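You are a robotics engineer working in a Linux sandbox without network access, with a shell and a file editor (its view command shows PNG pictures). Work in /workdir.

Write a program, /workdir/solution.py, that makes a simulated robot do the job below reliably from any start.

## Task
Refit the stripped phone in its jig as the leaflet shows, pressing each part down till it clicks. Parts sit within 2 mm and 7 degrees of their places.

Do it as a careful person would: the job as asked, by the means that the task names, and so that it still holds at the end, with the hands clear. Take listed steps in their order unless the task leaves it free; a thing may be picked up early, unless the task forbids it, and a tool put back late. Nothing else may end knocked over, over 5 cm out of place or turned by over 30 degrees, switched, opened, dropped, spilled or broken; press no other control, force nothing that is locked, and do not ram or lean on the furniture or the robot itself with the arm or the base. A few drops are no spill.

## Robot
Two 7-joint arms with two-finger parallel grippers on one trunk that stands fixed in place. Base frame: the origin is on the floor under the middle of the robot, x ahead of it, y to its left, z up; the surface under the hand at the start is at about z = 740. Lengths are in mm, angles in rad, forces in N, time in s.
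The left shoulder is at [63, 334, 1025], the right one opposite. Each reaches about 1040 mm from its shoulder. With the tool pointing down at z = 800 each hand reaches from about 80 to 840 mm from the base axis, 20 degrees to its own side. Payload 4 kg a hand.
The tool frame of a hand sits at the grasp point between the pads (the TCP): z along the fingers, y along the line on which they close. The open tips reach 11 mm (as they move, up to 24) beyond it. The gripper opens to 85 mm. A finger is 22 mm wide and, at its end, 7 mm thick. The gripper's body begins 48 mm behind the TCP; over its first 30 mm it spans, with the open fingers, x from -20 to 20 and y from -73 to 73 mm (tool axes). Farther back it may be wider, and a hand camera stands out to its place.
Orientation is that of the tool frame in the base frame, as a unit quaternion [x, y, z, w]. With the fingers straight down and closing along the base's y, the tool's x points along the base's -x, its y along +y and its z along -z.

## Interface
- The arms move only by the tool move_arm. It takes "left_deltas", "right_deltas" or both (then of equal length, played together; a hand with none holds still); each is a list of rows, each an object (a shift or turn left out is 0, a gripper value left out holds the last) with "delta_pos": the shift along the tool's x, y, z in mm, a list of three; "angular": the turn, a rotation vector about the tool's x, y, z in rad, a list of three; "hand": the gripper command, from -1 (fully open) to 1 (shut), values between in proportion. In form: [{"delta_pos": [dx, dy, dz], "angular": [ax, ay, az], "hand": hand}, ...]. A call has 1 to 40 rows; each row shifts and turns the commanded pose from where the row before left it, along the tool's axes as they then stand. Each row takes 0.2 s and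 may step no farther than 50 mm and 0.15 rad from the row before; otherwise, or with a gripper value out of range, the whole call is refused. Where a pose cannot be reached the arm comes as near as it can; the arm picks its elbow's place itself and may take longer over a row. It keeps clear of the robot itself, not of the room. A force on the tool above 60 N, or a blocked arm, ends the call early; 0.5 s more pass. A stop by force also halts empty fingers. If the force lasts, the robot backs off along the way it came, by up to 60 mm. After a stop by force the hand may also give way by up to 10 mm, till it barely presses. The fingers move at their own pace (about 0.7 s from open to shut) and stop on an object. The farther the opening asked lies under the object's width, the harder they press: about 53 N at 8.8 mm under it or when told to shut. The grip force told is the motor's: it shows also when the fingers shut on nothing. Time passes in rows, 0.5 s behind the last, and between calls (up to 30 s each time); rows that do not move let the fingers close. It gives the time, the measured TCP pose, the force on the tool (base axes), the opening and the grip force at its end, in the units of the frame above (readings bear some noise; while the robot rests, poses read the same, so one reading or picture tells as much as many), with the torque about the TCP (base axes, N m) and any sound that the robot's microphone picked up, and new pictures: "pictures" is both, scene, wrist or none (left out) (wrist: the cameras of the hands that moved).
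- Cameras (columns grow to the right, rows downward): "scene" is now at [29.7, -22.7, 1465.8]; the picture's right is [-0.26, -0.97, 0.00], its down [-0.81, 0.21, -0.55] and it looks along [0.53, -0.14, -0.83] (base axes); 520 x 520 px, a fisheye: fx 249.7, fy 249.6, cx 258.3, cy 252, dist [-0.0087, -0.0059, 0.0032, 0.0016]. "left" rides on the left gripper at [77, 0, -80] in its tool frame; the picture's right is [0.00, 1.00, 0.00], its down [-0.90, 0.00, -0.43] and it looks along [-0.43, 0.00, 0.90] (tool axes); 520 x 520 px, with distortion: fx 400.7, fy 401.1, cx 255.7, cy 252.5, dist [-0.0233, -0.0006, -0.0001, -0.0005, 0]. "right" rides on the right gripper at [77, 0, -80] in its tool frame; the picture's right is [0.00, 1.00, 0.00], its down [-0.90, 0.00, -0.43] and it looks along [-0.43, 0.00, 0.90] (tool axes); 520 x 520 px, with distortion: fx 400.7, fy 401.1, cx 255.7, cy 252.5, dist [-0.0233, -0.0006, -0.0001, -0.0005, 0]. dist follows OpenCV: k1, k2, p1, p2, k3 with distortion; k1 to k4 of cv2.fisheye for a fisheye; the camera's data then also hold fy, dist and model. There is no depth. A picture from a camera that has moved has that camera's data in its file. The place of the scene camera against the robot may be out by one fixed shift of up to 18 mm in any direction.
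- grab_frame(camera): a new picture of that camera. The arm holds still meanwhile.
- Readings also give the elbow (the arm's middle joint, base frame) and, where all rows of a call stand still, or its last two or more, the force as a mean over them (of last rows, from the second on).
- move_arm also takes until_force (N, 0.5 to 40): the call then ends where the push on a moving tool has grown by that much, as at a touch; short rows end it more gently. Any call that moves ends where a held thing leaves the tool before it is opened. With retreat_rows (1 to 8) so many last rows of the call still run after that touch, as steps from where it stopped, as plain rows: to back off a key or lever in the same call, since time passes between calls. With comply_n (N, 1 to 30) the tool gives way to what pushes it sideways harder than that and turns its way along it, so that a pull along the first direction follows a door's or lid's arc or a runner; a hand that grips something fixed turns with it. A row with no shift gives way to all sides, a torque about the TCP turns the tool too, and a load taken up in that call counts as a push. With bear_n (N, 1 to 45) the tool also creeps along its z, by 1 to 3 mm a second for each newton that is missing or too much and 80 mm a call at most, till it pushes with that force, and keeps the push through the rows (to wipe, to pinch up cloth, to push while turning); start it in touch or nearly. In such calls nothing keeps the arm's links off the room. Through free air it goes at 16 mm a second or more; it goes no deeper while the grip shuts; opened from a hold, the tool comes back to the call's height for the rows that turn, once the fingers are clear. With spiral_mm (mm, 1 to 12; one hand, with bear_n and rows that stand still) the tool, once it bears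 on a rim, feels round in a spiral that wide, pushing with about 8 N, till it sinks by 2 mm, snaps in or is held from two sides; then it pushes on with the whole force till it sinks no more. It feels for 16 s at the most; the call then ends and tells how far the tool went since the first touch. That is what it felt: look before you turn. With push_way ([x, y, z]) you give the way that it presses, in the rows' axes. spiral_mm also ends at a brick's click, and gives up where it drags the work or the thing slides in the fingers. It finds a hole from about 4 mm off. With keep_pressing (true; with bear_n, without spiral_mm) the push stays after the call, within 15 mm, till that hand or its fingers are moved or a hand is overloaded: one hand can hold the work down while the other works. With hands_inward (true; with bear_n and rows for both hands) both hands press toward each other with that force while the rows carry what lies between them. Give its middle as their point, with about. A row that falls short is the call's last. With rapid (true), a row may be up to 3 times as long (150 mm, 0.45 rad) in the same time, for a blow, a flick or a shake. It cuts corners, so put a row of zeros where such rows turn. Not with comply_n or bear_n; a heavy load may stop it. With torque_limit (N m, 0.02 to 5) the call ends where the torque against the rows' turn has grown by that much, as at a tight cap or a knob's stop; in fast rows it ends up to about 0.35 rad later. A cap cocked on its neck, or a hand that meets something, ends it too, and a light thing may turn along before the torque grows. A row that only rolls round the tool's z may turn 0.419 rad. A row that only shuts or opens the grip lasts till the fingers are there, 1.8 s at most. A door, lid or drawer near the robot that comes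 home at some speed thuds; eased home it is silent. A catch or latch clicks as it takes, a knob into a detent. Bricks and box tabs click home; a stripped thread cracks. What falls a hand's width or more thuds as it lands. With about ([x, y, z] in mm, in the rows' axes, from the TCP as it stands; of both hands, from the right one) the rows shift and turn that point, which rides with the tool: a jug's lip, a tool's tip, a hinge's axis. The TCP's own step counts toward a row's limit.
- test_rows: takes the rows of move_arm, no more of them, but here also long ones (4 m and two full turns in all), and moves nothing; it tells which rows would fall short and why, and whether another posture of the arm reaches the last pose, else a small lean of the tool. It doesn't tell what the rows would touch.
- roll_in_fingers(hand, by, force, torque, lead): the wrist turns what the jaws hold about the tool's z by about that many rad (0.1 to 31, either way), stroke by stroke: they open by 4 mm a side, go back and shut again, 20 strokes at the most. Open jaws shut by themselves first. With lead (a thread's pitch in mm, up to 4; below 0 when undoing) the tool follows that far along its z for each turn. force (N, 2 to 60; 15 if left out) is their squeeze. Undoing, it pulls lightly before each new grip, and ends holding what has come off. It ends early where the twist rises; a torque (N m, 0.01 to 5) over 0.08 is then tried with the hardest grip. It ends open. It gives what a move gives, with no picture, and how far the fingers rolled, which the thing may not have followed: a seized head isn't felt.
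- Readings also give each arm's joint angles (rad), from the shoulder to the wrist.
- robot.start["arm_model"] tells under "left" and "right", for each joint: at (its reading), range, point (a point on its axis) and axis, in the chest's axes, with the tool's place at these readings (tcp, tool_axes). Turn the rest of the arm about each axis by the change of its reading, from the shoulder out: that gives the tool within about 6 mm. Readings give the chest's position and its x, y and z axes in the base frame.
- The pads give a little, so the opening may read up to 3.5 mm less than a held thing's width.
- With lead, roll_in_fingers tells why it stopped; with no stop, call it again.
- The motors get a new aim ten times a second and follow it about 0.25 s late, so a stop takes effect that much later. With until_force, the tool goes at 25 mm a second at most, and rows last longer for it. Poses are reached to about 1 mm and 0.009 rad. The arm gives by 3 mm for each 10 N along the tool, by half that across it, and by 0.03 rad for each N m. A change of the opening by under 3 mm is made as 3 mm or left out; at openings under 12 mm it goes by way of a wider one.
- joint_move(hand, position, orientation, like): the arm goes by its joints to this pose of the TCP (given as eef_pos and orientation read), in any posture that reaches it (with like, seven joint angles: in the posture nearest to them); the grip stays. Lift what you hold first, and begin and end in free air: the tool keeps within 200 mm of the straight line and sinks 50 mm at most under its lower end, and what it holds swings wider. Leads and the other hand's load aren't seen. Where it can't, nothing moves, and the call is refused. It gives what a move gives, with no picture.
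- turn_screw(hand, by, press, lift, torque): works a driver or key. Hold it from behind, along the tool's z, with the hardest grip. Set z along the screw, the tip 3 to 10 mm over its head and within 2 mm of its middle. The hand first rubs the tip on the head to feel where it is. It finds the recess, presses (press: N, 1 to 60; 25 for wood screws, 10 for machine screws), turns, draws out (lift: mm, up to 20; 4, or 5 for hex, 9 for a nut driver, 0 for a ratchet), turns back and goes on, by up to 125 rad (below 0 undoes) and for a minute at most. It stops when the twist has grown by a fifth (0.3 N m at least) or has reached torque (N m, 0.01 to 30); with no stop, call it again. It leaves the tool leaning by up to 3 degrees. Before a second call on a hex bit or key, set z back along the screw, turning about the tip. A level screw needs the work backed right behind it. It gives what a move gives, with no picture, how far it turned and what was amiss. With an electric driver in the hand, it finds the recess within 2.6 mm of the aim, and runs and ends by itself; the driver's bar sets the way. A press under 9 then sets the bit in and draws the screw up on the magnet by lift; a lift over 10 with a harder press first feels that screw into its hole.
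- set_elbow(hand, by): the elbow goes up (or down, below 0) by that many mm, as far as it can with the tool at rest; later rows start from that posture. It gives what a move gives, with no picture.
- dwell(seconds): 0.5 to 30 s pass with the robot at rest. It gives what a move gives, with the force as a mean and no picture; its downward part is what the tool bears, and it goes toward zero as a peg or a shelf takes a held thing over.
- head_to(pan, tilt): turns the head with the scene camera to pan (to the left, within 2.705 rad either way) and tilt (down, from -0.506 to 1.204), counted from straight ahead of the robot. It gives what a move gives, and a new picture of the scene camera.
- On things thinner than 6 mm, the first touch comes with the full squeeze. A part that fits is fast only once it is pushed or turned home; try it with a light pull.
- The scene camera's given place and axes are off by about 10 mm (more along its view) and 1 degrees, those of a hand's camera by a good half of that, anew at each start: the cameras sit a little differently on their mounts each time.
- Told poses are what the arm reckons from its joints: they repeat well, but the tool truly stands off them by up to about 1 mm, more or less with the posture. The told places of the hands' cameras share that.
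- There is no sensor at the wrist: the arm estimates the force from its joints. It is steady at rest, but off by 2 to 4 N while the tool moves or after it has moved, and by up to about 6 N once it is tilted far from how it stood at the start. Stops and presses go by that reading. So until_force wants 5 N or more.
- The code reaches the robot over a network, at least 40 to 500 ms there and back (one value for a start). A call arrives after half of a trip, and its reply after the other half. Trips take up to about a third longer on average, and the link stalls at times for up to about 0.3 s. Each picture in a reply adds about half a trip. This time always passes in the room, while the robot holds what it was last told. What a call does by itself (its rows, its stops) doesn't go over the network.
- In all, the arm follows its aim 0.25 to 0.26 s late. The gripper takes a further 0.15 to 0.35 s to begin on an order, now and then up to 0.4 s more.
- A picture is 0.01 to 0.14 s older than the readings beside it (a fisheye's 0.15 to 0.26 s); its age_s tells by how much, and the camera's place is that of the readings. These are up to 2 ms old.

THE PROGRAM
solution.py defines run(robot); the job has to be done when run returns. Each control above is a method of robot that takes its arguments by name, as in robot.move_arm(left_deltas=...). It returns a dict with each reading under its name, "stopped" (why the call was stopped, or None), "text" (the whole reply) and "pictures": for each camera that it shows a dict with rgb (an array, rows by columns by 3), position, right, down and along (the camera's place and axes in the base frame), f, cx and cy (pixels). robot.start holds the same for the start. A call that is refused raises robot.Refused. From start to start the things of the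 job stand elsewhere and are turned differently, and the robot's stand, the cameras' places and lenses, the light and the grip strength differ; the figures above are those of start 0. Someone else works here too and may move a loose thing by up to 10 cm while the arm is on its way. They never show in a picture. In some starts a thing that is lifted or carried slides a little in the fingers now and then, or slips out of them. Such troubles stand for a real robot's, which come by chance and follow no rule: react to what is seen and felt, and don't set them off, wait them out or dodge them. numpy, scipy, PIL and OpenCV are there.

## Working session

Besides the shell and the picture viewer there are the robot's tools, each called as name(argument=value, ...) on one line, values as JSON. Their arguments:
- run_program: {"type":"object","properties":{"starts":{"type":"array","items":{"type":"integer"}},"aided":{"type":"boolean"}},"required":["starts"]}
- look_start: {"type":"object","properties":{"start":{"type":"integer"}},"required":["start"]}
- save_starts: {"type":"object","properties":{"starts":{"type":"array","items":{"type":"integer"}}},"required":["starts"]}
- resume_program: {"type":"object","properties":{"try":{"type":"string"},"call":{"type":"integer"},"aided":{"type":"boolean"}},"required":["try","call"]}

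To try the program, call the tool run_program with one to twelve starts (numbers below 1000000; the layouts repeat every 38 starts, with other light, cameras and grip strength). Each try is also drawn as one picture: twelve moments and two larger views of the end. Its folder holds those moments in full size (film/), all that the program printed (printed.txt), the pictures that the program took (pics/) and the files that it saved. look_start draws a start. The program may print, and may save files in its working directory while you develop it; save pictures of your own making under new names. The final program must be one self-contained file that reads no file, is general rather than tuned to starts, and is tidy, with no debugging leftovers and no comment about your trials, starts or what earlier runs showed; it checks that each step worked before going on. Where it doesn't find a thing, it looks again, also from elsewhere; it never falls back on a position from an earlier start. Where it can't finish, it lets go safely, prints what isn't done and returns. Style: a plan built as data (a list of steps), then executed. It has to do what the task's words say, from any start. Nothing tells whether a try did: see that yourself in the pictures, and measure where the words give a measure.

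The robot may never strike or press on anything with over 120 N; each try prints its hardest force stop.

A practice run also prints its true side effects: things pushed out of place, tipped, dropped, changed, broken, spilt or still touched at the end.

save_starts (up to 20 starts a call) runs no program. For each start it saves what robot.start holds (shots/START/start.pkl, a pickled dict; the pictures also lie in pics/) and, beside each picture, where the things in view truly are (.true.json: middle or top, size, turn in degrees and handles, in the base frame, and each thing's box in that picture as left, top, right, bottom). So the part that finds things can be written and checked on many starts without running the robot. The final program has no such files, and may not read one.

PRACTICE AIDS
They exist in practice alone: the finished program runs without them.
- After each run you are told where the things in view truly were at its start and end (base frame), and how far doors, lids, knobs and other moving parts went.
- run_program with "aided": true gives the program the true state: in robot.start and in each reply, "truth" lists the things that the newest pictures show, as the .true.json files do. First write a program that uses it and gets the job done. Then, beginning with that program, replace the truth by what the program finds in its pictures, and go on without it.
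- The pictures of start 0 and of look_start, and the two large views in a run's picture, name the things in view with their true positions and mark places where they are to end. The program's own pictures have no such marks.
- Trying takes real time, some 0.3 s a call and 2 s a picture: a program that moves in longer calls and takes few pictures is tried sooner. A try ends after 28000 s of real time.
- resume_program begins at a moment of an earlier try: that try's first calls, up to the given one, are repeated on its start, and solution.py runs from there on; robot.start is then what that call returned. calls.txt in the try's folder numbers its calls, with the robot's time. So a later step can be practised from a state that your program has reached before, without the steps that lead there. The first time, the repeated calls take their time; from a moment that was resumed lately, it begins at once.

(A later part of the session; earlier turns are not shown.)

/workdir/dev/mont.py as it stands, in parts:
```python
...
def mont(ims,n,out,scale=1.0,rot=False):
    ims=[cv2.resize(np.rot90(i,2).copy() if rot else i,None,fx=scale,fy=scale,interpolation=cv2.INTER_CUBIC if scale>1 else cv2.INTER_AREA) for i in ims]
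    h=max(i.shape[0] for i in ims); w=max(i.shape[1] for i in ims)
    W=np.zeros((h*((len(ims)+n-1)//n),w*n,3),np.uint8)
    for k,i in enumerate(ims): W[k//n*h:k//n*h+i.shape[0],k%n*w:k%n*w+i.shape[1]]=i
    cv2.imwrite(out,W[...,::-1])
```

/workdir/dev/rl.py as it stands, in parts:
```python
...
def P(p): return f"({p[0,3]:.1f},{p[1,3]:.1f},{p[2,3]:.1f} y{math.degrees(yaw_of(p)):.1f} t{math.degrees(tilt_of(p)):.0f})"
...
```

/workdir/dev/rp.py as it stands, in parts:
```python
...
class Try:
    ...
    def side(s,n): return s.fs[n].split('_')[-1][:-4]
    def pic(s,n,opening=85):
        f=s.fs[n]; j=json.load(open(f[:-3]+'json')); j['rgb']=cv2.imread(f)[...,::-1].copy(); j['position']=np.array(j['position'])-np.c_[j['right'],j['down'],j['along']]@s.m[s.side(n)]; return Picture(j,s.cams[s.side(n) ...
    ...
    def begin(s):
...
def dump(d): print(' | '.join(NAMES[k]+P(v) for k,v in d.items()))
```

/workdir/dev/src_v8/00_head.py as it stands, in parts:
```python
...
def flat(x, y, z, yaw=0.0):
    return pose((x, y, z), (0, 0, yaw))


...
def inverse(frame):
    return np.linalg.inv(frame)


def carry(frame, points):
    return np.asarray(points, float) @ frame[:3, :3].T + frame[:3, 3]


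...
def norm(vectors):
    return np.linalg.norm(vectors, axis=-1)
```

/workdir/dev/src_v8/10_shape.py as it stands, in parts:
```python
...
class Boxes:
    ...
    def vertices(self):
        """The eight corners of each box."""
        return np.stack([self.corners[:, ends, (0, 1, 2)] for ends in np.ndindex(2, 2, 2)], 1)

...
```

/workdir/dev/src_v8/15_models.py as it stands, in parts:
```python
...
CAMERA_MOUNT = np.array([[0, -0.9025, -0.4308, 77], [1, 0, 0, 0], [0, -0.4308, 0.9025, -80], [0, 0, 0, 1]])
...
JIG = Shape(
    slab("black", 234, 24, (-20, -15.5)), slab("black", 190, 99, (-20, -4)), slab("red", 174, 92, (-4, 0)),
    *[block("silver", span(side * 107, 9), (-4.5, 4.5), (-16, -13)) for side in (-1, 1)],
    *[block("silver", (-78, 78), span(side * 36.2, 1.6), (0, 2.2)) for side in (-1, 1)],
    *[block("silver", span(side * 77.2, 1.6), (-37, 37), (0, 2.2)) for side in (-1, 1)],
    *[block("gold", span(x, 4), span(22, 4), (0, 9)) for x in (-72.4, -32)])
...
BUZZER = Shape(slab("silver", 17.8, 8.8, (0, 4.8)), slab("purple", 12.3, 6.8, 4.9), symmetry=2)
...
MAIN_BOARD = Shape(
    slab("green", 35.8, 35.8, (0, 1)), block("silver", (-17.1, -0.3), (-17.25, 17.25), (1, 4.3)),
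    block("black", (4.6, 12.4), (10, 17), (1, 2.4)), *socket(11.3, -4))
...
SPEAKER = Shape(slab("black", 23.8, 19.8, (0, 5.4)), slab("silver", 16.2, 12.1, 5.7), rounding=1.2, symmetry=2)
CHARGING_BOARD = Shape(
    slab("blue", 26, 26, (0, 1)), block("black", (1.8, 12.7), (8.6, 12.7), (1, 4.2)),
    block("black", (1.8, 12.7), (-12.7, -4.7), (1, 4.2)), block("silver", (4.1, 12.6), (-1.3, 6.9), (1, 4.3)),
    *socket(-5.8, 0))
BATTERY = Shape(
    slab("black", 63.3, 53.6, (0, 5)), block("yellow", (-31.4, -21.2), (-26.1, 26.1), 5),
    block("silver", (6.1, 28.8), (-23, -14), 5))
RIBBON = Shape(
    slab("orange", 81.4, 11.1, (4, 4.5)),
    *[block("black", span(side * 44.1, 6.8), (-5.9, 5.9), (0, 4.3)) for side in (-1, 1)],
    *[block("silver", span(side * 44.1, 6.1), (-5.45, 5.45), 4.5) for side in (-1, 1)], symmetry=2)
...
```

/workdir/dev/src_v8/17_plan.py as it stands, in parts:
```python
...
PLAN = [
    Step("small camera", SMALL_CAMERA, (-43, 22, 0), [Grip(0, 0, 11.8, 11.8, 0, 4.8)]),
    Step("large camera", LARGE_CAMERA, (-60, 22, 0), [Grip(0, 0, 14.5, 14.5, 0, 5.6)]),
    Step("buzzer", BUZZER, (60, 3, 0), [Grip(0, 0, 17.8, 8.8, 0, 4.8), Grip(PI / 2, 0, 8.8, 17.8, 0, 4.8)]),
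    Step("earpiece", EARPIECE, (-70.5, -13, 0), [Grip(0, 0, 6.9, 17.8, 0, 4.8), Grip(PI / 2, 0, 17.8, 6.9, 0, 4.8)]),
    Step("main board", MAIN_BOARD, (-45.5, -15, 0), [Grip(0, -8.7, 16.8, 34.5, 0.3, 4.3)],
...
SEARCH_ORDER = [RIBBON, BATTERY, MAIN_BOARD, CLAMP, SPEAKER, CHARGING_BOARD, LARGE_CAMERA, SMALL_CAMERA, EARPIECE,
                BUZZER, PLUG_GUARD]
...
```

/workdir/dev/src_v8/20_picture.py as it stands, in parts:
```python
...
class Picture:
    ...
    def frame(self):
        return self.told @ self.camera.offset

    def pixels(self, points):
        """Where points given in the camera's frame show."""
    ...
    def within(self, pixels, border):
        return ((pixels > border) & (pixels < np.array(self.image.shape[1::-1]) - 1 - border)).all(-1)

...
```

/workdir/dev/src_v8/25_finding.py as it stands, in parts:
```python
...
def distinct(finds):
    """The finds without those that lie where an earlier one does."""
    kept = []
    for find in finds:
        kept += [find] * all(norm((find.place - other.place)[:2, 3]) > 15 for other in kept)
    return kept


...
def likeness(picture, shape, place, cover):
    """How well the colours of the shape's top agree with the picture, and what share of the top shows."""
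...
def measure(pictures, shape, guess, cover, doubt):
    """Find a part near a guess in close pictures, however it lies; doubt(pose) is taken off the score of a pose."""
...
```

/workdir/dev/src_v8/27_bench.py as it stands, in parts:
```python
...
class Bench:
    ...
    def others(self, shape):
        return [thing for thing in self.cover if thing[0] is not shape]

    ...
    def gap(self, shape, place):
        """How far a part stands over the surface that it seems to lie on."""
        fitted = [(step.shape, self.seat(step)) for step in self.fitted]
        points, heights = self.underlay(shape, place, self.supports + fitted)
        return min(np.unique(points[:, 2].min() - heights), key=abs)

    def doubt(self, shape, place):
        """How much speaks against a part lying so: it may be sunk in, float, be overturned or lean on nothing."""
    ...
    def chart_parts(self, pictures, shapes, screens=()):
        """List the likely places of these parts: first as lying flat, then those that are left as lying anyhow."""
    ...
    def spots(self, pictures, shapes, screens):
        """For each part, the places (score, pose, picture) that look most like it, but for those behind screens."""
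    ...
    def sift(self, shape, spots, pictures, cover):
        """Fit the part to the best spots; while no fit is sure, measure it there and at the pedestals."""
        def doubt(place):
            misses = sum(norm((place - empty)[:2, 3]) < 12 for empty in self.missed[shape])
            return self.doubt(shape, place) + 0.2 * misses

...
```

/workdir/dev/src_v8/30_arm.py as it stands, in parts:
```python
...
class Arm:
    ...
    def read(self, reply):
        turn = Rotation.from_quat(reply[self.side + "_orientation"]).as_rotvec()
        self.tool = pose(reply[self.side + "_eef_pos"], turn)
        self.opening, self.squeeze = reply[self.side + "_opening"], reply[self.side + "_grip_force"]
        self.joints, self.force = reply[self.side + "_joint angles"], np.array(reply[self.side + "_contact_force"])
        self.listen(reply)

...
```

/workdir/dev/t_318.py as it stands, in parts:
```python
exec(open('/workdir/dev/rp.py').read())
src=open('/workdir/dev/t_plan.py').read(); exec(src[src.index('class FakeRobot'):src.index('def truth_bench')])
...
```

View /tmp/a.png

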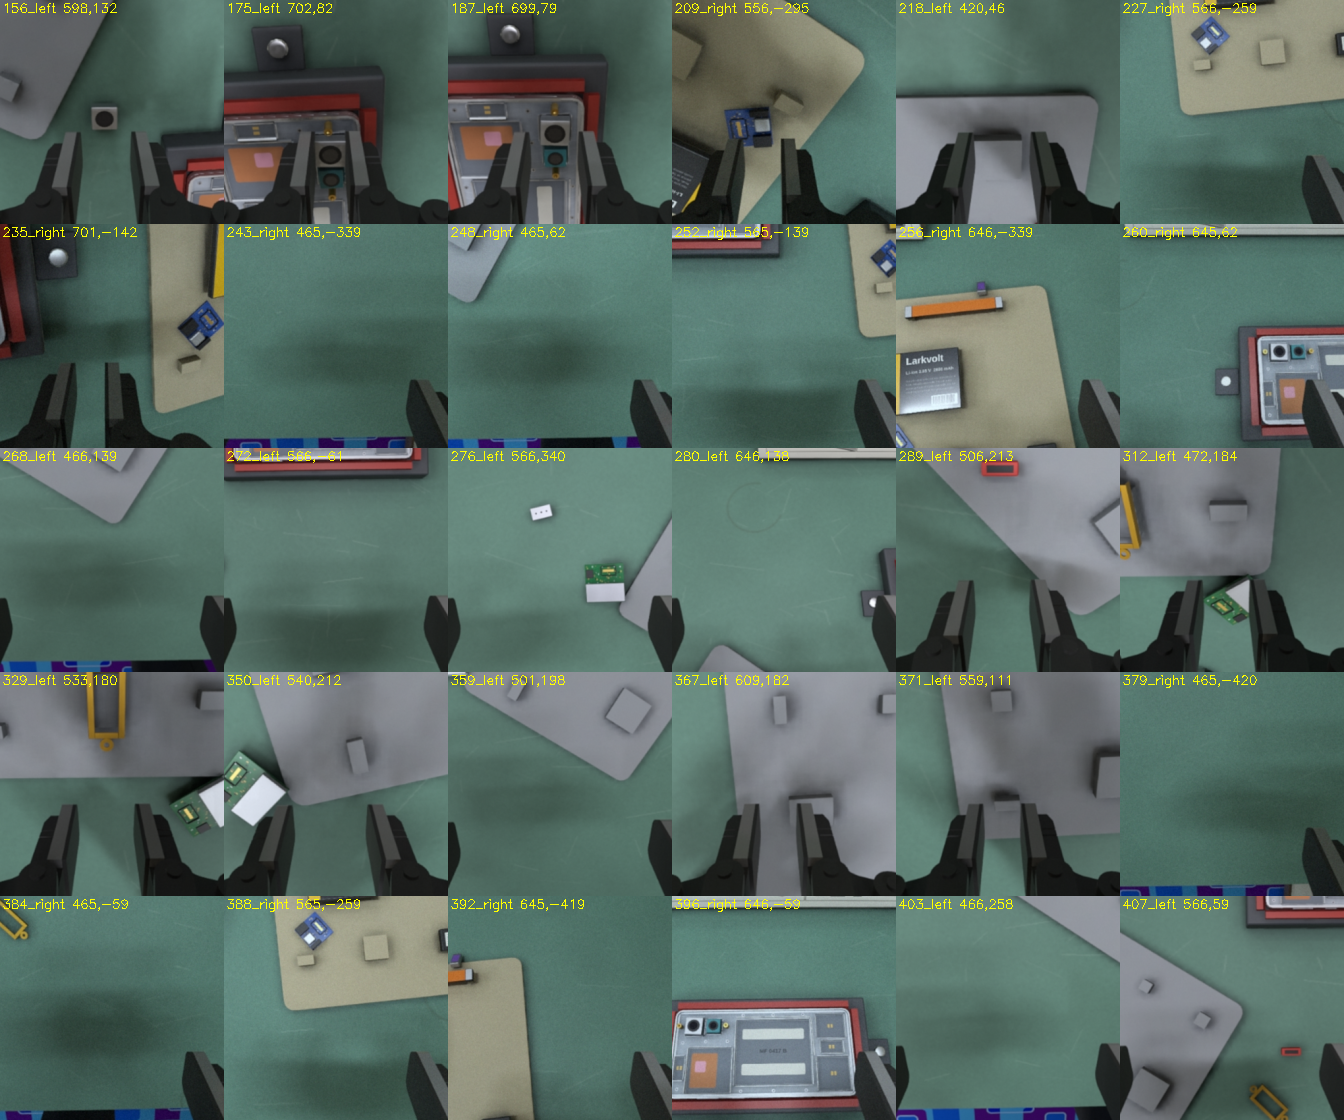

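```bash
cd /workdir; sed -n '/^SHADES/,$p' dev/src/20_picture.py; cat dev/src/25_finding.py
```

```text
SHADES = (0.0, 0.2, 0.4, 0.6)     # how much darker things may look, on a log scale


def tones(rgb):
    """Brightness on a log scale, and a vector whose direction is the hue and whose length is the saturation."""
    red, green, blue = np.moveaxis(np.asarray(rgb, np.float32), -1, 0)
    light = (red + green + blue) / 3 + 10
    return np.stack([np.log(light), (red - green) / 2 ** 0.5 / light, (red + green - 2 * blue) / 6 ** 0.5 / light], -1)


def agreement(values, colour, shade=0.0):
    """How well tones, taken in a shade that deep, agree with a colour: from 0 to 1."""
    rgb, lights, saturations = COLOURS[colour]
    hue = tones(rgb)[1:] / norm(tones(rgb)[1:])
    light = values[..., 0] + shade
    along, across = values[..., 1:] @ hue, values[..., 1] * hue[1] - values[..., 2] * hue[0]
    usual = np.clip(along, *saturations)
    misses = ((light - np.clip(light, *np.log(np.add(lights, 10)).tolist())) / 0.13) ** 2
    misses += ((along - usual) ** 2 + across ** 2) / (0.03 + 0.1 * usual + 1.5 * np.exp(-light)) ** 2
    return 1 / (1 + misses / 8) ** 2


class Chart:
    """Pictures laid out on a plane, a cell to a pixel; each cell comes from the picture that sees it best."""

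    def __init__(self, pictures, plane, size, cell, cover=()):
        self.plane, self.cell = plane, cell
        self.axes = [np.arange(-int(s / 2 / cell), int(s / 2 / cell) + 1) * cell for s in size]
        grid = np.stack(np.meshgrid(*self.axes, 0.0), -1).reshape(-1, 3)
        rgb, nearest = np.zeros((len(grid), 3), np.float32), np.full(len(grid), np.inf)
        for picture in pictures:
            points = carry(inverse(picture.frame) @ plane, grid)
            pixels, distance = picture.pixels(points), norm(points)
            use = np.flatnonzero(picture.within(pixels, 1) & (distance < nearest))
            use = use[~picture.hidden(points[use], cover)]
            if len(use):
                blur = 0.4 * cell * picture.data["f"] / np.median(distance[use])
                rgb[use] = sample(cv2.GaussianBlur(picture.image, (0, 0), blur), pixels[use])
                nearest[use] = distance[use]
        self.rgb = rgb.reshape(len(self.axes[1]), -1, 3)
        self.seen = np.isfinite(nearest).reshape(self.rgb.shape[:2])
        self.tones, self.matches, self.grounds = tones(self.rgb), {}, {}
        few = self.tones[::4, ::4]
        self.shade = max(SHADES, key=lambda shade: sum(agreement(few, colour, shade).sum() for colour in GROUNDS))

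    def match(self, colour):
        if colour not in self.matches:
            self.matches[colour] = self.seen * agreement(self.tones, colour, self.shade)
        return self.matches[colour]

    def ground(self, colour):
        """The match with a colour, where much of it lies around."""
        if colour not in self.grounds:
            window = (int(60 / self.cell) | 1,) * 2
            around, seen = (cv2.blur(np.float32(layer), window) for layer in (self.match(colour), self.seen))
            self.grounds[colour] = self.match(colour) * np.clip(around / (seen + 1e-3) / 0.15 - 0.7, 0, 1)
        return self.grounds[colour]

    @cached_property
    def grain(self):
        """How strongly, and which way, the colour changes at each cell."""
        light = np.log(self.rgb + 40)
        dx, dy = cv2.Sobel(light, -1, 1, 0) / 8, cv2.Sobel(light, -1, 0, 1) / 8
        xx, yy, xy = (cv2.GaussianBlur((a * b).sum(2), (0, 0), 0.6) for a, b in ((dx, dx), (dy, dy), (dx, dy)))
        scale = cv2.erode(self.seen.astype(np.uint8), np.ones((5, 5))) / (xx + yy + 0.05 ** 2)
        return [(xx - yy) * scale, 2 * xy * scale]

    def spot(self, shape, count=1, yaws=None):
        """The best places for a shape lying with its top in the plane, as (score, pose)."""
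        if yaws is None:
            steps = max(6, round(norm(shape.size) * 1.2 / self.cell / shape.symmetry))
            yaws = np.arange(steps) * 2 * PI / shape.symmetry / steps
        ground = np.max([self.ground(colour) for colour in shape.grounds], 0)
        layers = np.dstack([self.match(colour) - ground for colour in shape.colours] + self.grain).astype(np.float32)
        half = len(shape.pattern(self.cell)) // 2
        layers = np.pad(layers, ((half, half), (half, half), (0, 0)))
        best, turns, found = np.full(self.seen.shape, -9, np.float32), np.zeros(self.seen.shape), []
        for yaw in yaws:
            scores = cv2.matchTemplate(layers, shape.turned_pattern(self.cell, yaw), cv2.TM_CCORR)
            turns[scores > best], best = yaw, np.maximum(best, scores)
        for _ in range(count):
            row, column = np.unravel_index(best.argmax(), best.shape)
            place = flat(self.axes[0][column], self.axes[1][row], -shape.face, turns[row, column])
            found.append((float(best[row, column]), self.plane @ place))
            cv2.circle(best, (int(column), int(row)), int(0.6 * shape.size.max() / self.cell), -9.0, -1)
        return found


def find_edges(picture, shape, seen, reach, cover=()):
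    """Look for the shape's visible edges within reach (pixels) of where the pose 'seen' puts them.

    Gives the edges' points, their normals in the picture, where along these they were found,
    their weights, their strengths (about 0 to 1), and whether they lie between two known colours."""
    points, along, weight, change = shape.edges
    eye = inverse(seen)[:3, 3]
    in_camera = carry(seen, points)
    pixels = picture.pixels(in_camera)
    keep = picture.within(pixels, reach + 3) & ~shape.solids.hide(points, eye, -0.12)
    if not isinstance(shape, Fingers):
        keep &= ~picture.hidden(in_camera, [thing for thing in cover if thing[0] is not shape])
    points, weight, change, pixels = points[keep], weight[keep], change[keep], pixels[keep]
    way = picture.pixels(carry(seen, points + 0.5 * along[keep])) - pixels
    way /= norm(way)[:, None] + 1e-9
    normal = np.c_[way[:, 1], -way[:, 0]]
    if not len(points):
        return points, normal, weight, weight, weight, change.any(1)
    steps = np.arange(-reach - 1.5, reach + 1.6, 0.5)
    line = pixels[:, None] + steps[:, None] * normal[:, None]
    profile = sum(sample(picture.image, line + side * way[:, None]) for side in (-1, 0, 1)) / 3
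    slope = profile[:, 4:] - profile[:, :-4]
    rise = np.where(change.any(1)[:, None], np.maximum((slope * change[:, None]).sum(2), 0), norm(slope))
    steps = steps[2:-2]
    peak = (rise[:, 1:-1] >= rise[:, :-2]) & (rise[:, 1:-1] > rise[:, 2:])
    merit = peak * np.sqrt(rise[:, 1:-1]) * np.exp(-0.5 * (steps[1:-1] / reach) ** 2)
    rows, best = np.arange(len(points)), merit.argmax(1) + 1
    before, at, after = rise[rows, best - 1], rise[rows, best], rise[rows, best + 1]
    shift = steps[best] + 0.25 * np.clip((before - after) / np.minimum(before - 2 * at + after, -1e-6), -1, 1)
    strength = peak.any(1) * at ** 2 / (at ** 2 + 14.0 ** 2)
    return points, normal, (pixels * normal).sum(1) + shift, weight, strength, change.any(1)


def adjust(views, poses, spread, reaches=(4, 3, 2, 1.5), cover=()):
    """Fit unknowns, each within about its spread of 0, so that shapes lie on the edges in pictures.

    views lists (picture, shape); poses(values) gives each shape's pose in that picture's camera.
    Gives the values and the share of the visible edges that is met: for each view, and for all together."""
    spread = np.array(spread, float)
    values = np.zeros(len(spread))
    for reach in reaches:
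        found = [find_edges(picture, shape, seen, reach, cover) for (picture, shape), seen in zip(views, poses(values))]

        def misses(trial):
            return np.concatenate([(picture.pixels(carry(seen, points)) * normal).sum(1) - target for
                                   (picture, _), seen, (points, normal, target, *_) in zip(views, poses(trial), found)])

        miss = misses(values)
        slopes = np.stack([misses(values + 1e-4 * unit * spread) - miss for unit in np.eye(len(spread))], 1) / 1e-4
        trust = np.concatenate([weight * strength for *_, weight, strength, _ in found])
        change = np.zeros(len(spread))
        for _ in range(4):
            weighted = slopes.T * trust / (1 + ((miss + slopes @ change) / (0.3 * reach)) ** 2) ** 2
            change = -np.linalg.solve(weighted @ slopes + np.eye(len(spread)), weighted @ miss + values / spread)
        values = values + change * spread
    shares, all_met, all_weight = [], 0, 2
    for (picture, _), seen, (points, normal, target, weight, strength, marked) in zip(views, poses(values), found):
        miss = (picture.pixels(carry(seen, points)) * normal).sum(1) - target
        met = weight * strength * np.exp(-0.5 * miss ** 2 / (0.6 ** 2 + (0.25 / picture.grain_at(seen)) ** 2))
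        mets, weights = (np.array([edge[marked].sum(), edge[~marked].sum()]) for edge in (met, weight))
        shares.append(blend(mets / (weights + 2), weights))
        all_met, all_weight = all_met + met.sum(), all_weight + weight.sum()
    return values, np.array(shares), all_met / all_weight
# ---------------------------------------------------------------- finding things

def balance(camera, pictures):
    """Set the camera's gains so that the mat, which fills most of these pictures, gets its own colour."""
    rgb = np.concatenate([picture.data["rgb"][:320:4, ::4].reshape(-1, 3) for picture in pictures])
    red, green, blue = rgb.T + 15.0
    greenish = rgb[(red < 0.89 * green) & (blue < 1.05 * green) & (green > 55)]
    camera.gain = np.float32(COLOURS["mat"][0] / np.median(greenish if len(greenish) else rgb, 0))


def find_fingers(camera, pictures):
    """Place the camera roughly by the fingers, which alone stay dark in all these pictures.

    Gives the picture of the brightest values and the fingers' outline."""
    brightest = np.max([picture.data["rgb"] for picture in pictures], 0)
    hand = Picture({**pictures[0].data, "rgb": brightest}, camera, pictures[0].opening)
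    outline, nominal = Fingers(hand.opening), inverse(CAMERA_MOUNT)
    points = carry(nominal, outline.edges[0][::2])
    way = hand.pixels(carry(nominal, (outline.edges[0] + outline.edges[1])[::2])) - hand.pixels(points)
    outward = 3 * np.c_[way[:, 1], -way[:, 0]] / norm(way)[:, None]
    shifts = np.mgrid[-15:15.1, -15:15.1, -24:24.1:2].reshape(3, -1).T
    pixels, light = hand.pixels(points + shifts[:, None]), np.minimum(hand.image.mean(2), 110)
    contrast = np.sqrt(np.maximum(sample(light, pixels + outward) - sample(light, pixels - outward), 0))
    camera.offset = pose(-shifts[(contrast * hand.within(pixels, 4)).sum(1).argmax()])
    return hand, outline


def calibrate(hand, pictures, phone, leeway):
    """Learn how a camera sits: its place from the fingers, its turn from close pictures of the phone.

    The phone's height is known to within the leeway.  Gives its pose and the smallest share of edges that is met."""
    camera = pictures[0].camera
    fingers = camera.fingers
    phone = Chart(pictures, phone, (220, 140), 1.0).spot(PHONE, yaws=np.arange(-10, 11) * 0.01)[0][1]

    def poses(values):
        camera.offset = inverse(fingers @ nudge(values) @ CAMERA_MOUNT)
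        return [camera.fingers] + [inverse(picture.frame) @ phone @ nudge(values[6:]) for picture in pictures]

    values, shares, _ = adjust([hand] + [(picture, PHONE) for picture in pictures], poses,
                               [2, 2, 2, .01, .01, .01, 2, 2, leeway, .002, .002, .02], (8, 6, 4, 3, 2, 1.5, 1.5))
    poses(values)
    return phone @ nudge(values[6:]), shares.min()


Find = namedtuple("Find", "score place")
NOTHING = Find(0.0, None)
SURE = 0.45     # a find with this score is taken to be the thing


def best_of(finds):
    return max(finds, key=lambda find: find.score, default=NOTHING)


def distinct(finds):
    """The finds without those that lie where an earlier one does."""
    kept = []
    for find in finds:
        kept += [find] * all(norm((find.place - other.place)[:2, 3]) > 15 for other in kept)
    return kept


def blend(shares, weights):
    """A mean that any poor share pulls down."""
    return math.exp(np.average(np.log(np.add(shares, 0.03)), weights=np.add(weights, 1e-9))) - 0.03


def likeness(picture, shape, place, cover):
    """How well the colours of the shape's top agree with the picture, and what share of the top shows."""
    points, colours, room = shape.paint
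    seen = inverse(picture.frame) @ place
    pixels = picture.pixels(carry(seen, points))
    shown = picture.within(pixels, 2) & ~shape.solids.hide(points, inverse(seen)[:3, 3], -0.1)
    shown &= ~picture.hidden(carry(seen, points), [thing for thing in cover if thing[0] is not shape])
    values = tones(sample(picture.image, pixels))
    sharp = shown * np.minimum(1, room / (3 * picture.grain_at(seen))) ** 2
    areas = {colour: sharp * (colours == colour) + 1e-9 for colour in shape.colours}
    scores = [blend([min(1, np.average(agreement(values, colour, shade), weights=area) / 0.8)
                     for colour, area in areas.items()],
                    [area.sum() ** 0.5 for area in areas.values()]) for shade in SHADES]
    return max(scores) * shown.any(), shown.mean()


def fit_shape(pictures, shape, start, spread, cover, reaches=(7, 5, 3.5, 2.5, 2)):
    """Fit a shape to pictures from a rough pose, and score the fit from 0 to 1."""
    frames = [inverse(picture.frame) for picture in pictures]
    values, shares, _ = adjust([(picture, shape) for picture in pictures],
                               lambda values: [frame @ start @ nudge(values) for frame in frames],
                               spread, reaches, cover)
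    place = start @ nudge(values)
    colour, shown = np.array([likeness(picture, shape, place, cover) for picture in pictures]).T
    edges = (shares * shown).sum() / (shown.sum() + 1e-9)
    return Find(edges * colour.max() ** 0.5 * min(1.0, shown.max() + 0.3), place)


def measure(pictures, shape, guess, cover, doubt):
    """Find a part near a guess in close pictures, however it lies; doubt(pose) is taken off the score of a pose."""
    middle = carry(guess, (0, 0, shape.height / 2))
    spreads = {False: [2, 2, 4, 1e-4, 1e-4, 0.1], True: [2, 2, 4, 0.15, 0.15, 0.1]}

    def starts(model, leans, rises, reach):
        spots = []
        for lean, rise, picture in product(leans, rises, pictures):
            plane = pose(middle + rise * UP, (*lean, 0)) @ pose(UP * (model.face - model.height / 2))
            chart = Chart([picture], plane, [shape.size.max() + 2 * reach] * 2, max(0.7, shape.size.max() / 25))
            spots += chart.spot(model)
        return [place for _, place in sorted(spots, key=lambda spot: -spot[0])[:max(3, len(spots) // 4)]]

    def fit(model, places, askew, own=np.eye(4)):
        finds = [fit_shape(pictures, model, place, spreads[askew], cover) for place in places]
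        return best_of(Find(score - doubt(place @ own), place @ own) for score, place in finds)

    level = [flat(*(middle - UP * shape.height / 2), yaw_of(guess))]
    best = fit(shape, level + starts(shape, [(0, 0)], (-5, 0, 5), 25), False)
    if best.score > 0.4:
        middle, level = carry(best.place, (0, 0, shape.height / 2)), [best.place]
    leans = [tilt * np.array([math.cos(way), math.sin(way)]) for tilt in (0.35, 0.75) for way in np.arange(8) * PI / 4]
    best = best_of([best, fit(shape, level + [guess] + starts(shape, leans, (0,), 14), True)])
    finds = [(fit(model, starts(model, [(0, 0)], (0,), 14), False, own), model, own)
             for model, own in shape.tumbled[:1 if best.score > 0.5 else None]]
    find, model, own = max(finds, key=lambda entry: entry[0].score)
    if best.score < 0.5 or find.score > best.score - 0.1:
        leaning = fit(model, [find.place @ inverse(own)] + starts(model, leans[:8], (0,), 10), True, own)
        best = best_of([best, find, leaning])
    return best
```

```bash
cd /workdir; cat > dev/t_321.py <<'E'
exec(open('/workdir/dev/rp.py').read())
t=Try('045_start321'); b,P_=t.begin(); true=np.array([773,-326,747.])
ims=[]
for n in t.ns:
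    p=t.pic(n); px=p.pixels(carry(inverse(p.frame),true)); 
    if p.within(px,22) and carry(inverse(p.frame),true)[2]>0:
        x,y=px.astype(int); im=cv2.resize(np.clip(p.data['rgb'][y-22:y+22,x-22:x+22]*p.camera.gain,0,255).astype(np.uint8),None,fx=4,fy=4,interpolation=cv2.INTER_CUBIC); cv2.putText(im,'%d d%.0f'%(n,norm(p.frame[:3,3]-true)),(2,12),0,.42,(255,255,0)); ims.append(im)
print(len(ims),t.ns[:24],t.cams['right'].gain); mont(ims[:21],7,'/tmp/a.png')
E
python3 dev/t_321.py
```

```text
16 [8, 11, 13, 15, 18, 20, 23, 25, 28, 34, 36, 39, 41, 43, 46, 48, 51, 53, 58, 60, 62, 67, 70, 72] [1.19 1.12 1.04]
```

View /tmp/a.png

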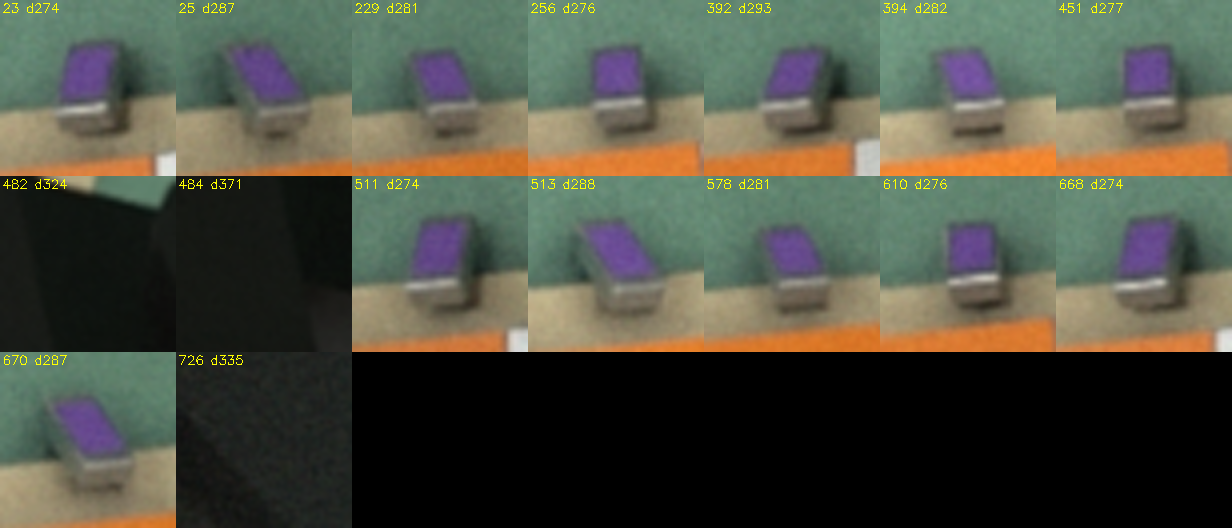

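```bash
cd /workdir; cat > dev/t_321.py <<'E'
exec(open('/workdir/dev/rp.py').read())
t=Try('045_start321'); b,P_=t.begin(); true=np.array([773,-326,747.])
t0=time.time(); b.chart_parts(P_,SEARCH_ORDER,[(JIG,b.phone)]); print(time.time()-t0); dump(b.loose); print([(round(s,2),P(p)) for s,p in b.leads[BUZZER]])
b.loose.pop(BUZZER,None); cover=[*b.cover,(JIG,b.phone)]
sp=b.spots(P_,[BUZZER],[(JIG,b.phone)])[BUZZER]; sp.sort(key=lambda s:-s[0])
print([(i,round(s,2),P(p)) for i,(s,p,_) in enumerate(sp) if norm(p[:2,3]-true[:2])<20]); print([round(s[0],2) for s in sp[:12]])
fi=b.sift(BUZZER,sp,[],cover); print([(i,round(s,2),P(p)) for i,(s,p) in enumerate(distinct(fi)[:12])])
fi=b.sift(BUZZER,sp,P_,cover); print([(round(s,2),P(p)) for s,p in distinct(sorted(fi,key=lambda f:-f.score))[:6]])
views=[t.pic(23),t.pic(25)]
f=measure(views,BUZZER,flat(773,-326,744,0),cover,lambda p:b.doubt(BUZZER,p)); print(f.score,P(f.place),b.doubt(BUZZER,f.place),[likeness(v,BUZZER,f.place,cover) for v in views])
E
python3 dev/t_321.py; sed -n 65,175p dev/src/10_shape.py
```

```text
134.7447555065155
ribbon(749.4,-300.3,752.9 y95.5 t0) | battery(678.3,-277.4,752.9 y-84.7 t0) | camera clamp(545.6,202.0,752.9 y58.2 t0) | speaker(615.9,-379.4,752.9 y95.6 t0) | charging board(625.2,-251.9,745.9 y131.6 t0) | large camera(542.1,82.0,752.9 y58.2 t0) | small camera(571.1,174.2,745.9 y14.7 t0) | earpiece(486.2,207.7,745.9 y17.4 t0) | plug guard(596.1,351.2,740.9 y13.6 t0) | main board(529.3,291.8,742.6 y2.4 t9) | buzzer(486.8,211.5,752.3 y0.7 t90)
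[(np.float64(0.33), '(620.4,-244.6,752.8 y-54.7 t90)')]
[(1, 0.99, '(773.9,-326.1,746.0 y0.0 t0)'), (2, 0.99, '(775.4,-323.1,746.0 y18.0 t0)')]
[1.54, 0.99, 0.99, 0.95, 0.88, 0.79, 0.78, 0.78, 0.76, 0.75, 0.71, 0.69]
[(0, np.float64(0.0), '(596.0,351.3,740.9 y107.8 t0)'), (1, np.float64(0.23), '(774.8,-325.8,745.9 y-1.2 t0)'), (2, np.float64(0.14), '(621.8,-264.9,745.9 y130.6 t0)'), (3, np.float64(0.19), '(633.8,-248.6,745.9 y131.3 t0)'), (4, np.float64(0.2), '(521.7,278.7,740.9 y0.3 t0)'), (5, np.float64(-0.17), '(744.7,-345.1,752.9 y92.3 t0)'), (6, np.float64(0.06), '(670.7,51.5,747.9 y160.1 t0)'), (7, np.float64(0.09), '(670.6,-160.4,747.9 y-0.1 t0)'), (8, np.float64(0.1), '(538.8,278.8,740.9 y2.6 t0)'), (9, np.float64(-0.16), '(661.4,-312.9,752.9 y4.7 t0)'), (10, np.float64(0.18), '(534.9,307.1,740.9 y1.9 t0)'), (11, np.float64(-0.14), '(695.0,-310.3,752.9 y-1.6 t0)')]
[(np.float64(0.35), '(486.8,211.5,752.3 y0.7 t90)'), (np.float64(0.33), '(620.4,-244.6,752.8 y-54.7 t90)'), (np.float64(0.31), '(541.8,198.4,757.2 y-121.7 t160)'), (np.float64(0.29), '(603.9,179.7,753.2 y-33.4 t87)'), (np.float64(0.26), '(773.4,-324.8,743.7 y6.4 t25)'), (np.float64(0.25), '(595.1,349.8,740.9 y104.1 t0)')]
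0.24057477367316663 (773.7,-325.1,743.1 y5.1 t25) 0.03 [(np.float64(0.900191100848376), np.float64(1.0)), (np.float64(0.9415266176169824), np.float64(1.0))]
class Shape:
    """A thing made of pieces, with its origin under its middle; later pieces cover earlier ones."""

    def __init__(self, *pieces, rounding=0.0, symmetry=1, grounds=GROUNDS):
        self.pieces, self.rounding, self.symmetry, self.grounds = pieces, rounding, symmetry, grounds
        self.colours = sorted({piece.colour for piece in pieces})
        self.solids = Boxes([[(*p.outline.min(0), p.low), (*p.outline.max(0), p.high)] for p in pieces if p.solid])
        corners = np.concatenate([p.outline for p in pieces])
        self.low, self.high = corners.min(0), corners.max(0)
        self.size = self.high - self.low
        self.height = max(p.high for p in pieces)
        index, height = self.top(self.low + self.size * np.mgrid[0.025:1:0.05, 0.025:1:0.05].reshape(2, -1).T)
        self.face = height[index >= 0].mean()

    def top(self, places):
        """The uppermost piece at each place (-1: none) and its height."""
        index, height = np.full(len(places), -1), np.full(len(places), -1e3)
        for number, piece in enumerate(self.pieces):
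            side = np.roll(piece.outline, -1, 0) - piece.outline
            away = places[:, None] - piece.outline
            inside = (side[:, 0] * away[..., 1] >= side[:, 1] * away[..., 0]).all(1) & (piece.high >= height - 0.01)
            index[inside], height[inside] = number, piece.high
        return index, height

    @cached_property
    def paint(self):
        """Points on the top, their colours, and how far they lie from the nearest edge."""
        places = self.low + self.size * np.mgrid[0.02:1:0.04, 0.02:1:0.04].reshape(2, -1).T
        index, height = self.top(places)
        room = norm(places[:, None] - self.edges[0][:, :2]).min(1)
        clear = (index >= 0) & (room > 0.5)
        colours = np.array([self.pieces[number].colour for number in index[clear]])
        return np.c_[places, height][clear], colours, room[clear]

    @cached_property
    def tumbled(self):
        """The thing upside down and on its broad sides: each as a shape, with the thing's pose in that shape."""
        solid = [piece for piece in self.pieces if piece.solid]
        turns = [(PI, 0, 0)] + [np.roll((side * PI / 2, 0, 0), axis) * (1, 1, 0) for axis in (0, 1) for side in (-1, 1)
                                if self.size[1 - axis] < 4 * self.height and (side > 0 or self.symmetry == 1)]
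        result = []
        for turn in turns:
            corners = np.sort(carry(pose(turn=turn), self.solids.corners), 1)
            shift = -np.r_[(corners[:, 0, :2].min(0) + corners[:, 1, :2].max(0)) / 2, corners[:, 0, 2].min()]
            pieces = [block(piece.colour, *map(tuple, box.T)) for piece, box in zip(solid, corners + shift)]
            if turn[0] == PI:
                pieces = [piece._replace(outline=own.outline[::-1] * (1, -1) + shift[:2])
                          for piece, own in zip(pieces, solid)]
            pieces.sort(key=lambda piece: piece.high)
            result.append((Shape(*pieces, rounding=self.rounding), pose(shift, turn)))
        return result

    @cached_property
    def edges(self):
        """Points on the edges, their directions, their weights and the step of colour across them."""
        step = max(0.8, self.size.sum() / 110)
        rows = []
        for number, piece in enumerate(self.pieces):
            for start, end in zip(piece.outline, np.roll(piece.outline, -1, 0)):
                length = norm(end - start)
                along = (end - start) / length
                out = np.array([along[1], -along[0]])
                spare = min(max(0.7, self.rounding), length / 2) if len(piece.outline) == 4 else length / 2
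                count = 1 + int((length - 2 * spare) / step)
                places = start + along * np.linspace(spare, length - spare, count)[:, None]
                inner, outer = self.top(places - 0.2 * out), self.top(places + 0.2 * out)
                for place, own, other, level in zip(places, inner[0], outer[0], outer[1]):
                    beside = self.pieces[other].colour if other >= 0 and abs(level - piece.high) < 0.9 else None
                    if own != number or beside == piece.colour or not (beside or piece.solid) or level > piece.high:
                        continue
                    change = np.subtract(COLOURS[piece.colour][0], COLOURS[beside][0]) if beside else np.zeros(3)
                    rows.append([*place, piece.high, *along, 0, 1.0, *change / max(norm(change), 1e-9)])
                    if piece.high - piece.low > 1.5 and level <= piece.low + 0.1:
                        rows.append([*place, piece.low, *along, 0, 0.25, 0, 0, 0])
        rows = np.array(rows)
        return rows[:, :3], rows[:, 3:6], rows[:, 6], rows[:, 7:]

    @lru_cache(maxsize=None)
    def pattern(self, cell):
        """The look from above as weights on a chart's layers: one for each colour, two for edges."""
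        rim = max(2.5, 1.5 * cell)
        half = int((norm(np.maximum(-self.low, self.high)) + 2 * rim) / cell)
        fine = (np.arange(3 * (2 * half + 1)) - 3 * half - 1) * cell / 3
        index = self.top(np.stack(np.meshgrid(fine, fine), -1).reshape(-1, 2))[0].reshape(len(fine), -1)
        away = cv2.distanceTransform((index < 0).astype(np.uint8), cv2.DIST_L2, 3) * cell / 3
        layers = []
        for colour in self.colours:
            own = np.isin(index, [n for n, piece in enumerate(self.pieces) if piece.colour == colour])
            near = cv2.distanceTransform((~own).astype(np.uint8), cv2.DIST_L2, 3) * cell / 3
            ring = (away > 0.5 * rim) & (near < 1.8 * rim)
            layers.append((own / max(own.sum(), 1) ** 0.5, ring))
        inside, outside = sum(own.sum() for own, _ in layers), sum(ring.sum() for _, ring in layers)
        layers = [cv2.resize(own / inside - 0.6 * ring / outside, (2 * half + 1,) * 2, interpolation=cv2.INTER_AREA) * 9
                  for own, ring in layers]
        points, along, weight, _ = (values[self.edges[2] == 1] for values in self.edges)
        columns, rows = np.round(points[:, :2] / cell + half).astype(int).T
        for part in (along[:, 1] ** 2 - along[:, 0] ** 2, -2 * along[:, 0] * along[:, 1]):
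            layers.append(np.zeros_like(layers[0]))
            np.add.at(layers[-1], (rows, columns), part / len(points))
        return np.dstack(layers).astype(np.float32)

    def turned_pattern(self, cell, yaw):
        layers = self.pattern(cell)
        half = len(layers) // 2
        spin = cv2.getRotationMatrix2D((half, half), -math.degrees(yaw), 1)
        layers = np.dstack([cv2.warpAffine(layer, spin, layer.shape) for layer in np.moveaxis(layers, 2, 0)])
        layers[..., -2:] = layers[..., -2:] @ flat(0, 0, 0, 2 * yaw)[:2, :2].T
        return layers
```

```bash
cd /workdir; sed -n '/^GREY_BOARD/,/^LEAFLET_FOOT/p;/^MAIN_BOARD/,$p' dev/src/15_models.py; python3 - <<'E'
exec(open('/workdir/dev/rp.py').read())
t=Try('045_start321'); b,P_=t.begin(); dump(b.stands)
for n in t.ns:
    p=t.pic(n); tool=p.told@inverse(CAMERA_MOUNT)
    if n>190 and p.told[2,3]<960: print(n,t.side(n)[0],tool[:3,3].round().astype(int).tolist(),end='; ')
E
```

```text
GREY_BOARD = Shape(
    slab("grey", 180, 170, (0, 5)),
    *pedestals("grey", (-60.3, 55, 7, 15), (0, 55, 10, 10), (60, 55, 12, 12),
               (-45, -5, 26, 14), (50, -25, 30, 30), (-45, -60, 9, 19)),
    rounding=10, grounds=("mat",))
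BEIGE_BOARD = Shape(
    slab("beige", 190, 210, (0, 5)),
    *pedestals("beige", (-70, -60, 15, 8), (-5, -55, 22, 22), (65, -55, 20, 16),
               (-30, 18, 56, 46), (-44, 85, 7, 8.5), (44, 85, 7, 8.5)),
    rounding=10, grounds=("mat",))

JIG = Shape(
    slab("black", 234, 24, (-20, -15.5)), slab("black", 190, 99, (-20, -4)), slab("red", 174, 92, (-4, 0)),
    *[block("silver", span(side * 107, 9), (-4.5, 4.5), (-16, -13)) for side in (-1, 1)],
    *[block("silver", (-78, 78), span(side * 36.2, 1.6), (0, 2.2)) for side in (-1, 1)],
    *[block("silver", span(side * 77.2, 1.6), (-37, 37), (0, 2.2)) for side in (-1, 1)],
    *[block("gold", span(x, 4), span(22, 4), (0, 9)) for x in (-72.4, -32)])
LEAFLET_FOOT = Shape(block("paper", (-210, 210), (0, 12), (0, 1)), grounds=("mat",))
MAIN_BOARD = Shape(
    slab("green", 35.8, 35.8, (0, 1)), block("silver", (-17.1, -0.3), (-17.25, 17.25), (1, 4.3)),
    block("black", (4.6, 12.4), (10, 17), (1, 2.4)), *socket(11.3, -4))
CLAMP = Shape(
    *[block("yellow", (-16.85, 16.85), span(side * 8.3, 0.8), (0, 5.2)) for side in (-1, 1)],
    *[block("yellow", (-16.85, 16.85), span(side * 6.9, 2), (4.4, 5.2)) for side in (-1, 1)],
    *[block("yellow", span(side * 15.42, 2.86), (-5.9, 5.9), (4.4, 5.2)) for side in (-1, 1)],
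    *[disc("yellow", side * 20.25, 0, 3.4, (4.4, 5.2)) for side in (-1, 1)], symmetry=2)
SPEAKER = Shape(slab("black", 23.8, 19.8, (0, 5.4)), slab("silver", 16.2, 12.1, 5.7), rounding=1.2, symmetry=2)
CHARGING_BOARD = Shape(
    slab("blue", 26, 26, (0, 1)), block("black", (1.8, 12.7), (8.6, 12.7), (1, 4.2)),
    block("black", (1.8, 12.7), (-12.7, -4.7), (1, 4.2)), block("silver", (4.1, 12.6), (-1.3, 6.9), (1, 4.3)),
    *socket(-5.8, 0))
BATTERY = Shape(
    slab("black", 63.3, 53.6, (0, 5)), block("yellow", (-31.4, -21.2), (-26.1, 26.1), 5),
    block("silver", (6.1, 28.8), (-23, -14), 5))
RIBBON = Shape(
    slab("orange", 81.4, 11.1, (4, 4.5)),
    *[block("black", span(side * 44.1, 6.8), (-5.9, 5.9), (0, 4.3)) for side in (-1, 1)],
    *[block("silver", span(side * 44.1, 6.1), (-5.45, 5.45), 4.5) for side in (-1, 1)], symmetry=2)
PLUG_GUARD = Shape(
    *[block("silver", (-5.5, 5.5), span(side * 8.85, 0.8), (0, 4.6)) for side in (-1, 1)],
    slab("silver", 11, 18.5, (4.6, 5.2)), *[disc("black", 0, y, 0.8, 5.2) for y in (-5, 0, 5)], symmetry=2)
leaflet(842.0,-51.0,740.9 y-90.0 t0) | grey(526.7,160.7,740.9 y-122.1 t0) | beige(664.5,-308.7,740.9 y-84.4 t0)
207 r [655, -216, 800]; 209 r [617, -247, 800]; 216 l [489, 153, 799]; 218 l [461, 111, 798]; 235 r [624, -163, 802]; 237 r [673, -163, 802]; 289 l [433, 190, 799]; 291 l [481, 206, 799]; 312 l [516, 256, 800]; 314 l [490, 214, 801]; 329 l [574, 246, 798]; 331 l [547, 203, 799]; 350 l [492, 260, 799]; 352 l [527, 225, 799]; 367 l [560, 216, 801]; 369 l [601, 187, 802]; 371 l [603, 175, 799]; 373 l [574, 134, 800]; 424 l [515, 218, 801]; 426 l [559, 192, 800]; 430 l [527, 233, 799]; 432 l [576, 220, 800]; 482 l [690, -130, 801]; 484 l [692, -80, 802]; 490 r [646, -74, 800]; 492 r [697, -75, 799]; 542 r [575, -280, 801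]; 544 r [614, -248, 801]; 548 r [585, -282, 802]; 550 r [623, -249, 803]; 566 r [608, -180, 798]; 568 r [621, -228, 798]; 584 r [668, -112, 798]; 586 r [668, -163, 798]; 590 r [579, -149, 800]; 592 r [628, -150, 799]; 641 l [562, 210, 798]; 643 l [610, 197, 798]; 648 l [465, 174, 799]; 650 l [491, 216, 799]; 699 l [710, -82, 802]; 701 l [660, -82, 801]; 707 r [655, -52, 798]; 709 r [655, -102, 799]; 726 r [660, -127, 802]; 728 r [660, -77, 801]; 732 r [616, -76, 800]; 734 r [665, -76, 799]; 753 l [681, -41, 811]; 755 l [651, -75, 801]; 759 r [603, -56, 798]; 761 r [652, -57, 799]; 779 l [604, -36, 800]; 781 l [654, -36, 800]; 
```

```bash
cd /workdir; cat > dev/t_321b.py <<'E'
exec(open('/workdir/dev/rp.py').read())
t=Try('045_start321'); b,P_=t.begin(); b.fitted=PLAN[:2]
for sh,(x,y,z,a) in {RIBBON:(749.4,-300.3,752.9,95.5),BATTERY:(678.3,-277.4,752.9,-84.7),SPEAKER:(615.9,-379.4,752.9,95.6),CHARGING_BOARD:(625.2,-251.9,745.9,131.6),MAIN_BOARD:(529,292,742.6,2.4)}.items(): b.loose[sh]=flat(x,y,z,math.radians(a))
ims=[]
for a,c in ((216,218),(235,237),(350,352),(367,369),(371,373),(424,426),(430,432),(482,484),(490,492),(566,568),(584,586),(590,592),(641,643),(648,650),(699,701),(707,709),(726,728),(732,734),(753,755),(759,761),(779,781)):
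    ps=[t.pic(a,25),t.pic(c,25)]; tool=ps[1].frame@ps[1].camera.fingers; g=flat(*tool[:2,3],b.table+5,0)
    f=measure(ps,BUZZER,g,b.others(BUZZER),lambda p:b.doubt(BUZZER,p)); 
    if f.place is None: print(a,'none'); continue
    print(a,round(f.score,2),P(f.place),round(b.doubt(BUZZER,f.place),2),round(b.gap(BUZZER,f.place),1))
    p=ps[0]; px=p.pixels(carry(inverse(p.frame)@f.place,BUZZER.solids.vertices[0])); x,y=np.clip(px.mean(0),56,463).astype(int); im=p.data['rgb'].copy()
    for u in px: cv2.circle(im,tuple(u.astype(int).tolist()),1,(255,0,0),-1)
    im=cv2.resize(im[y-56:y+56,x-56:x+56],(180,180)); cv2.putText(im,'%d %.2f'%(a,f.score),(2,12),0,.42,(255,255,0)); ims.append(im)
mont(ims,7,'/tmp/a.png')
E
python3 dev/t_321b.py
```

```text
216 0.29 (465.9,121.4,748.0 y-32.1 t90) 0.12 -2.3
235 0.16 (680.7,-165.4,749.4 y-0.1 t90) 0.12 -0.4
350 0.05 (509.2,220.0,749.5 y125.7 t46) 0.03 -3.4
367 0.29 (603.7,179.6,748.1 y-31.8 t90) 0.12 -2.2
371 0.08 (569.2,127.1,746.9 y-42.1 t80) 0.15 -6.6
424 0.45 (557.1,198.5,747.9 y59.9 t62) 0.03 -2.5
430 0.06 (578.7,228.3,749.0 y62.7 t87) 0.15 -0.8
482 -0.36 (691.9,-82.1,762.5 y-89.9 t169) 1.0 -4.9
490 -0.43 (703.3,-61.1,751.6 y90.0 t90) 1.0 -13.8
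566 0.19 (623.2,-248.4,751.9 y-135.9 t90) 0.12 1.7
584 0.08 (676.1,-168.1,751.9 y0.1 t84) 0.15 1.8
590 0.02 (627.3,-150.9,743.7 y0.0 t0) 0.0 2.8
641 0.01 (609.8,196.0,746.0 y0.1 t0) 0.0 0.1
648 0.13 (500.3,232.8,751.0 y148.0 t0) 0.0 -1.8
699 -0.42 (674.7,-99.2,747.4 y-0.2 t80) 1.0 -17.8
707 0.05 (632.5,-97.1,758.4 y87.8 t18) 0.03 -1.4
726 0.46 (663.0,-60.0,763.9 y89.7 t180) 0.12 -1.7
732 -0.33 (662.5,-81.2,760.8 y89.7 t176) 1.0 -5.2
753 -0.41 (661.6,-82.7,760.5 y88.2 t174) 1.0 -5.9
759 0.06 (638.4,-70.8,759.8 y108.9 t37) 0.03 -2.4
779 -0.28 (662.6,-46.2,761.3 y89.8 t174) 1.0 -4.8
```

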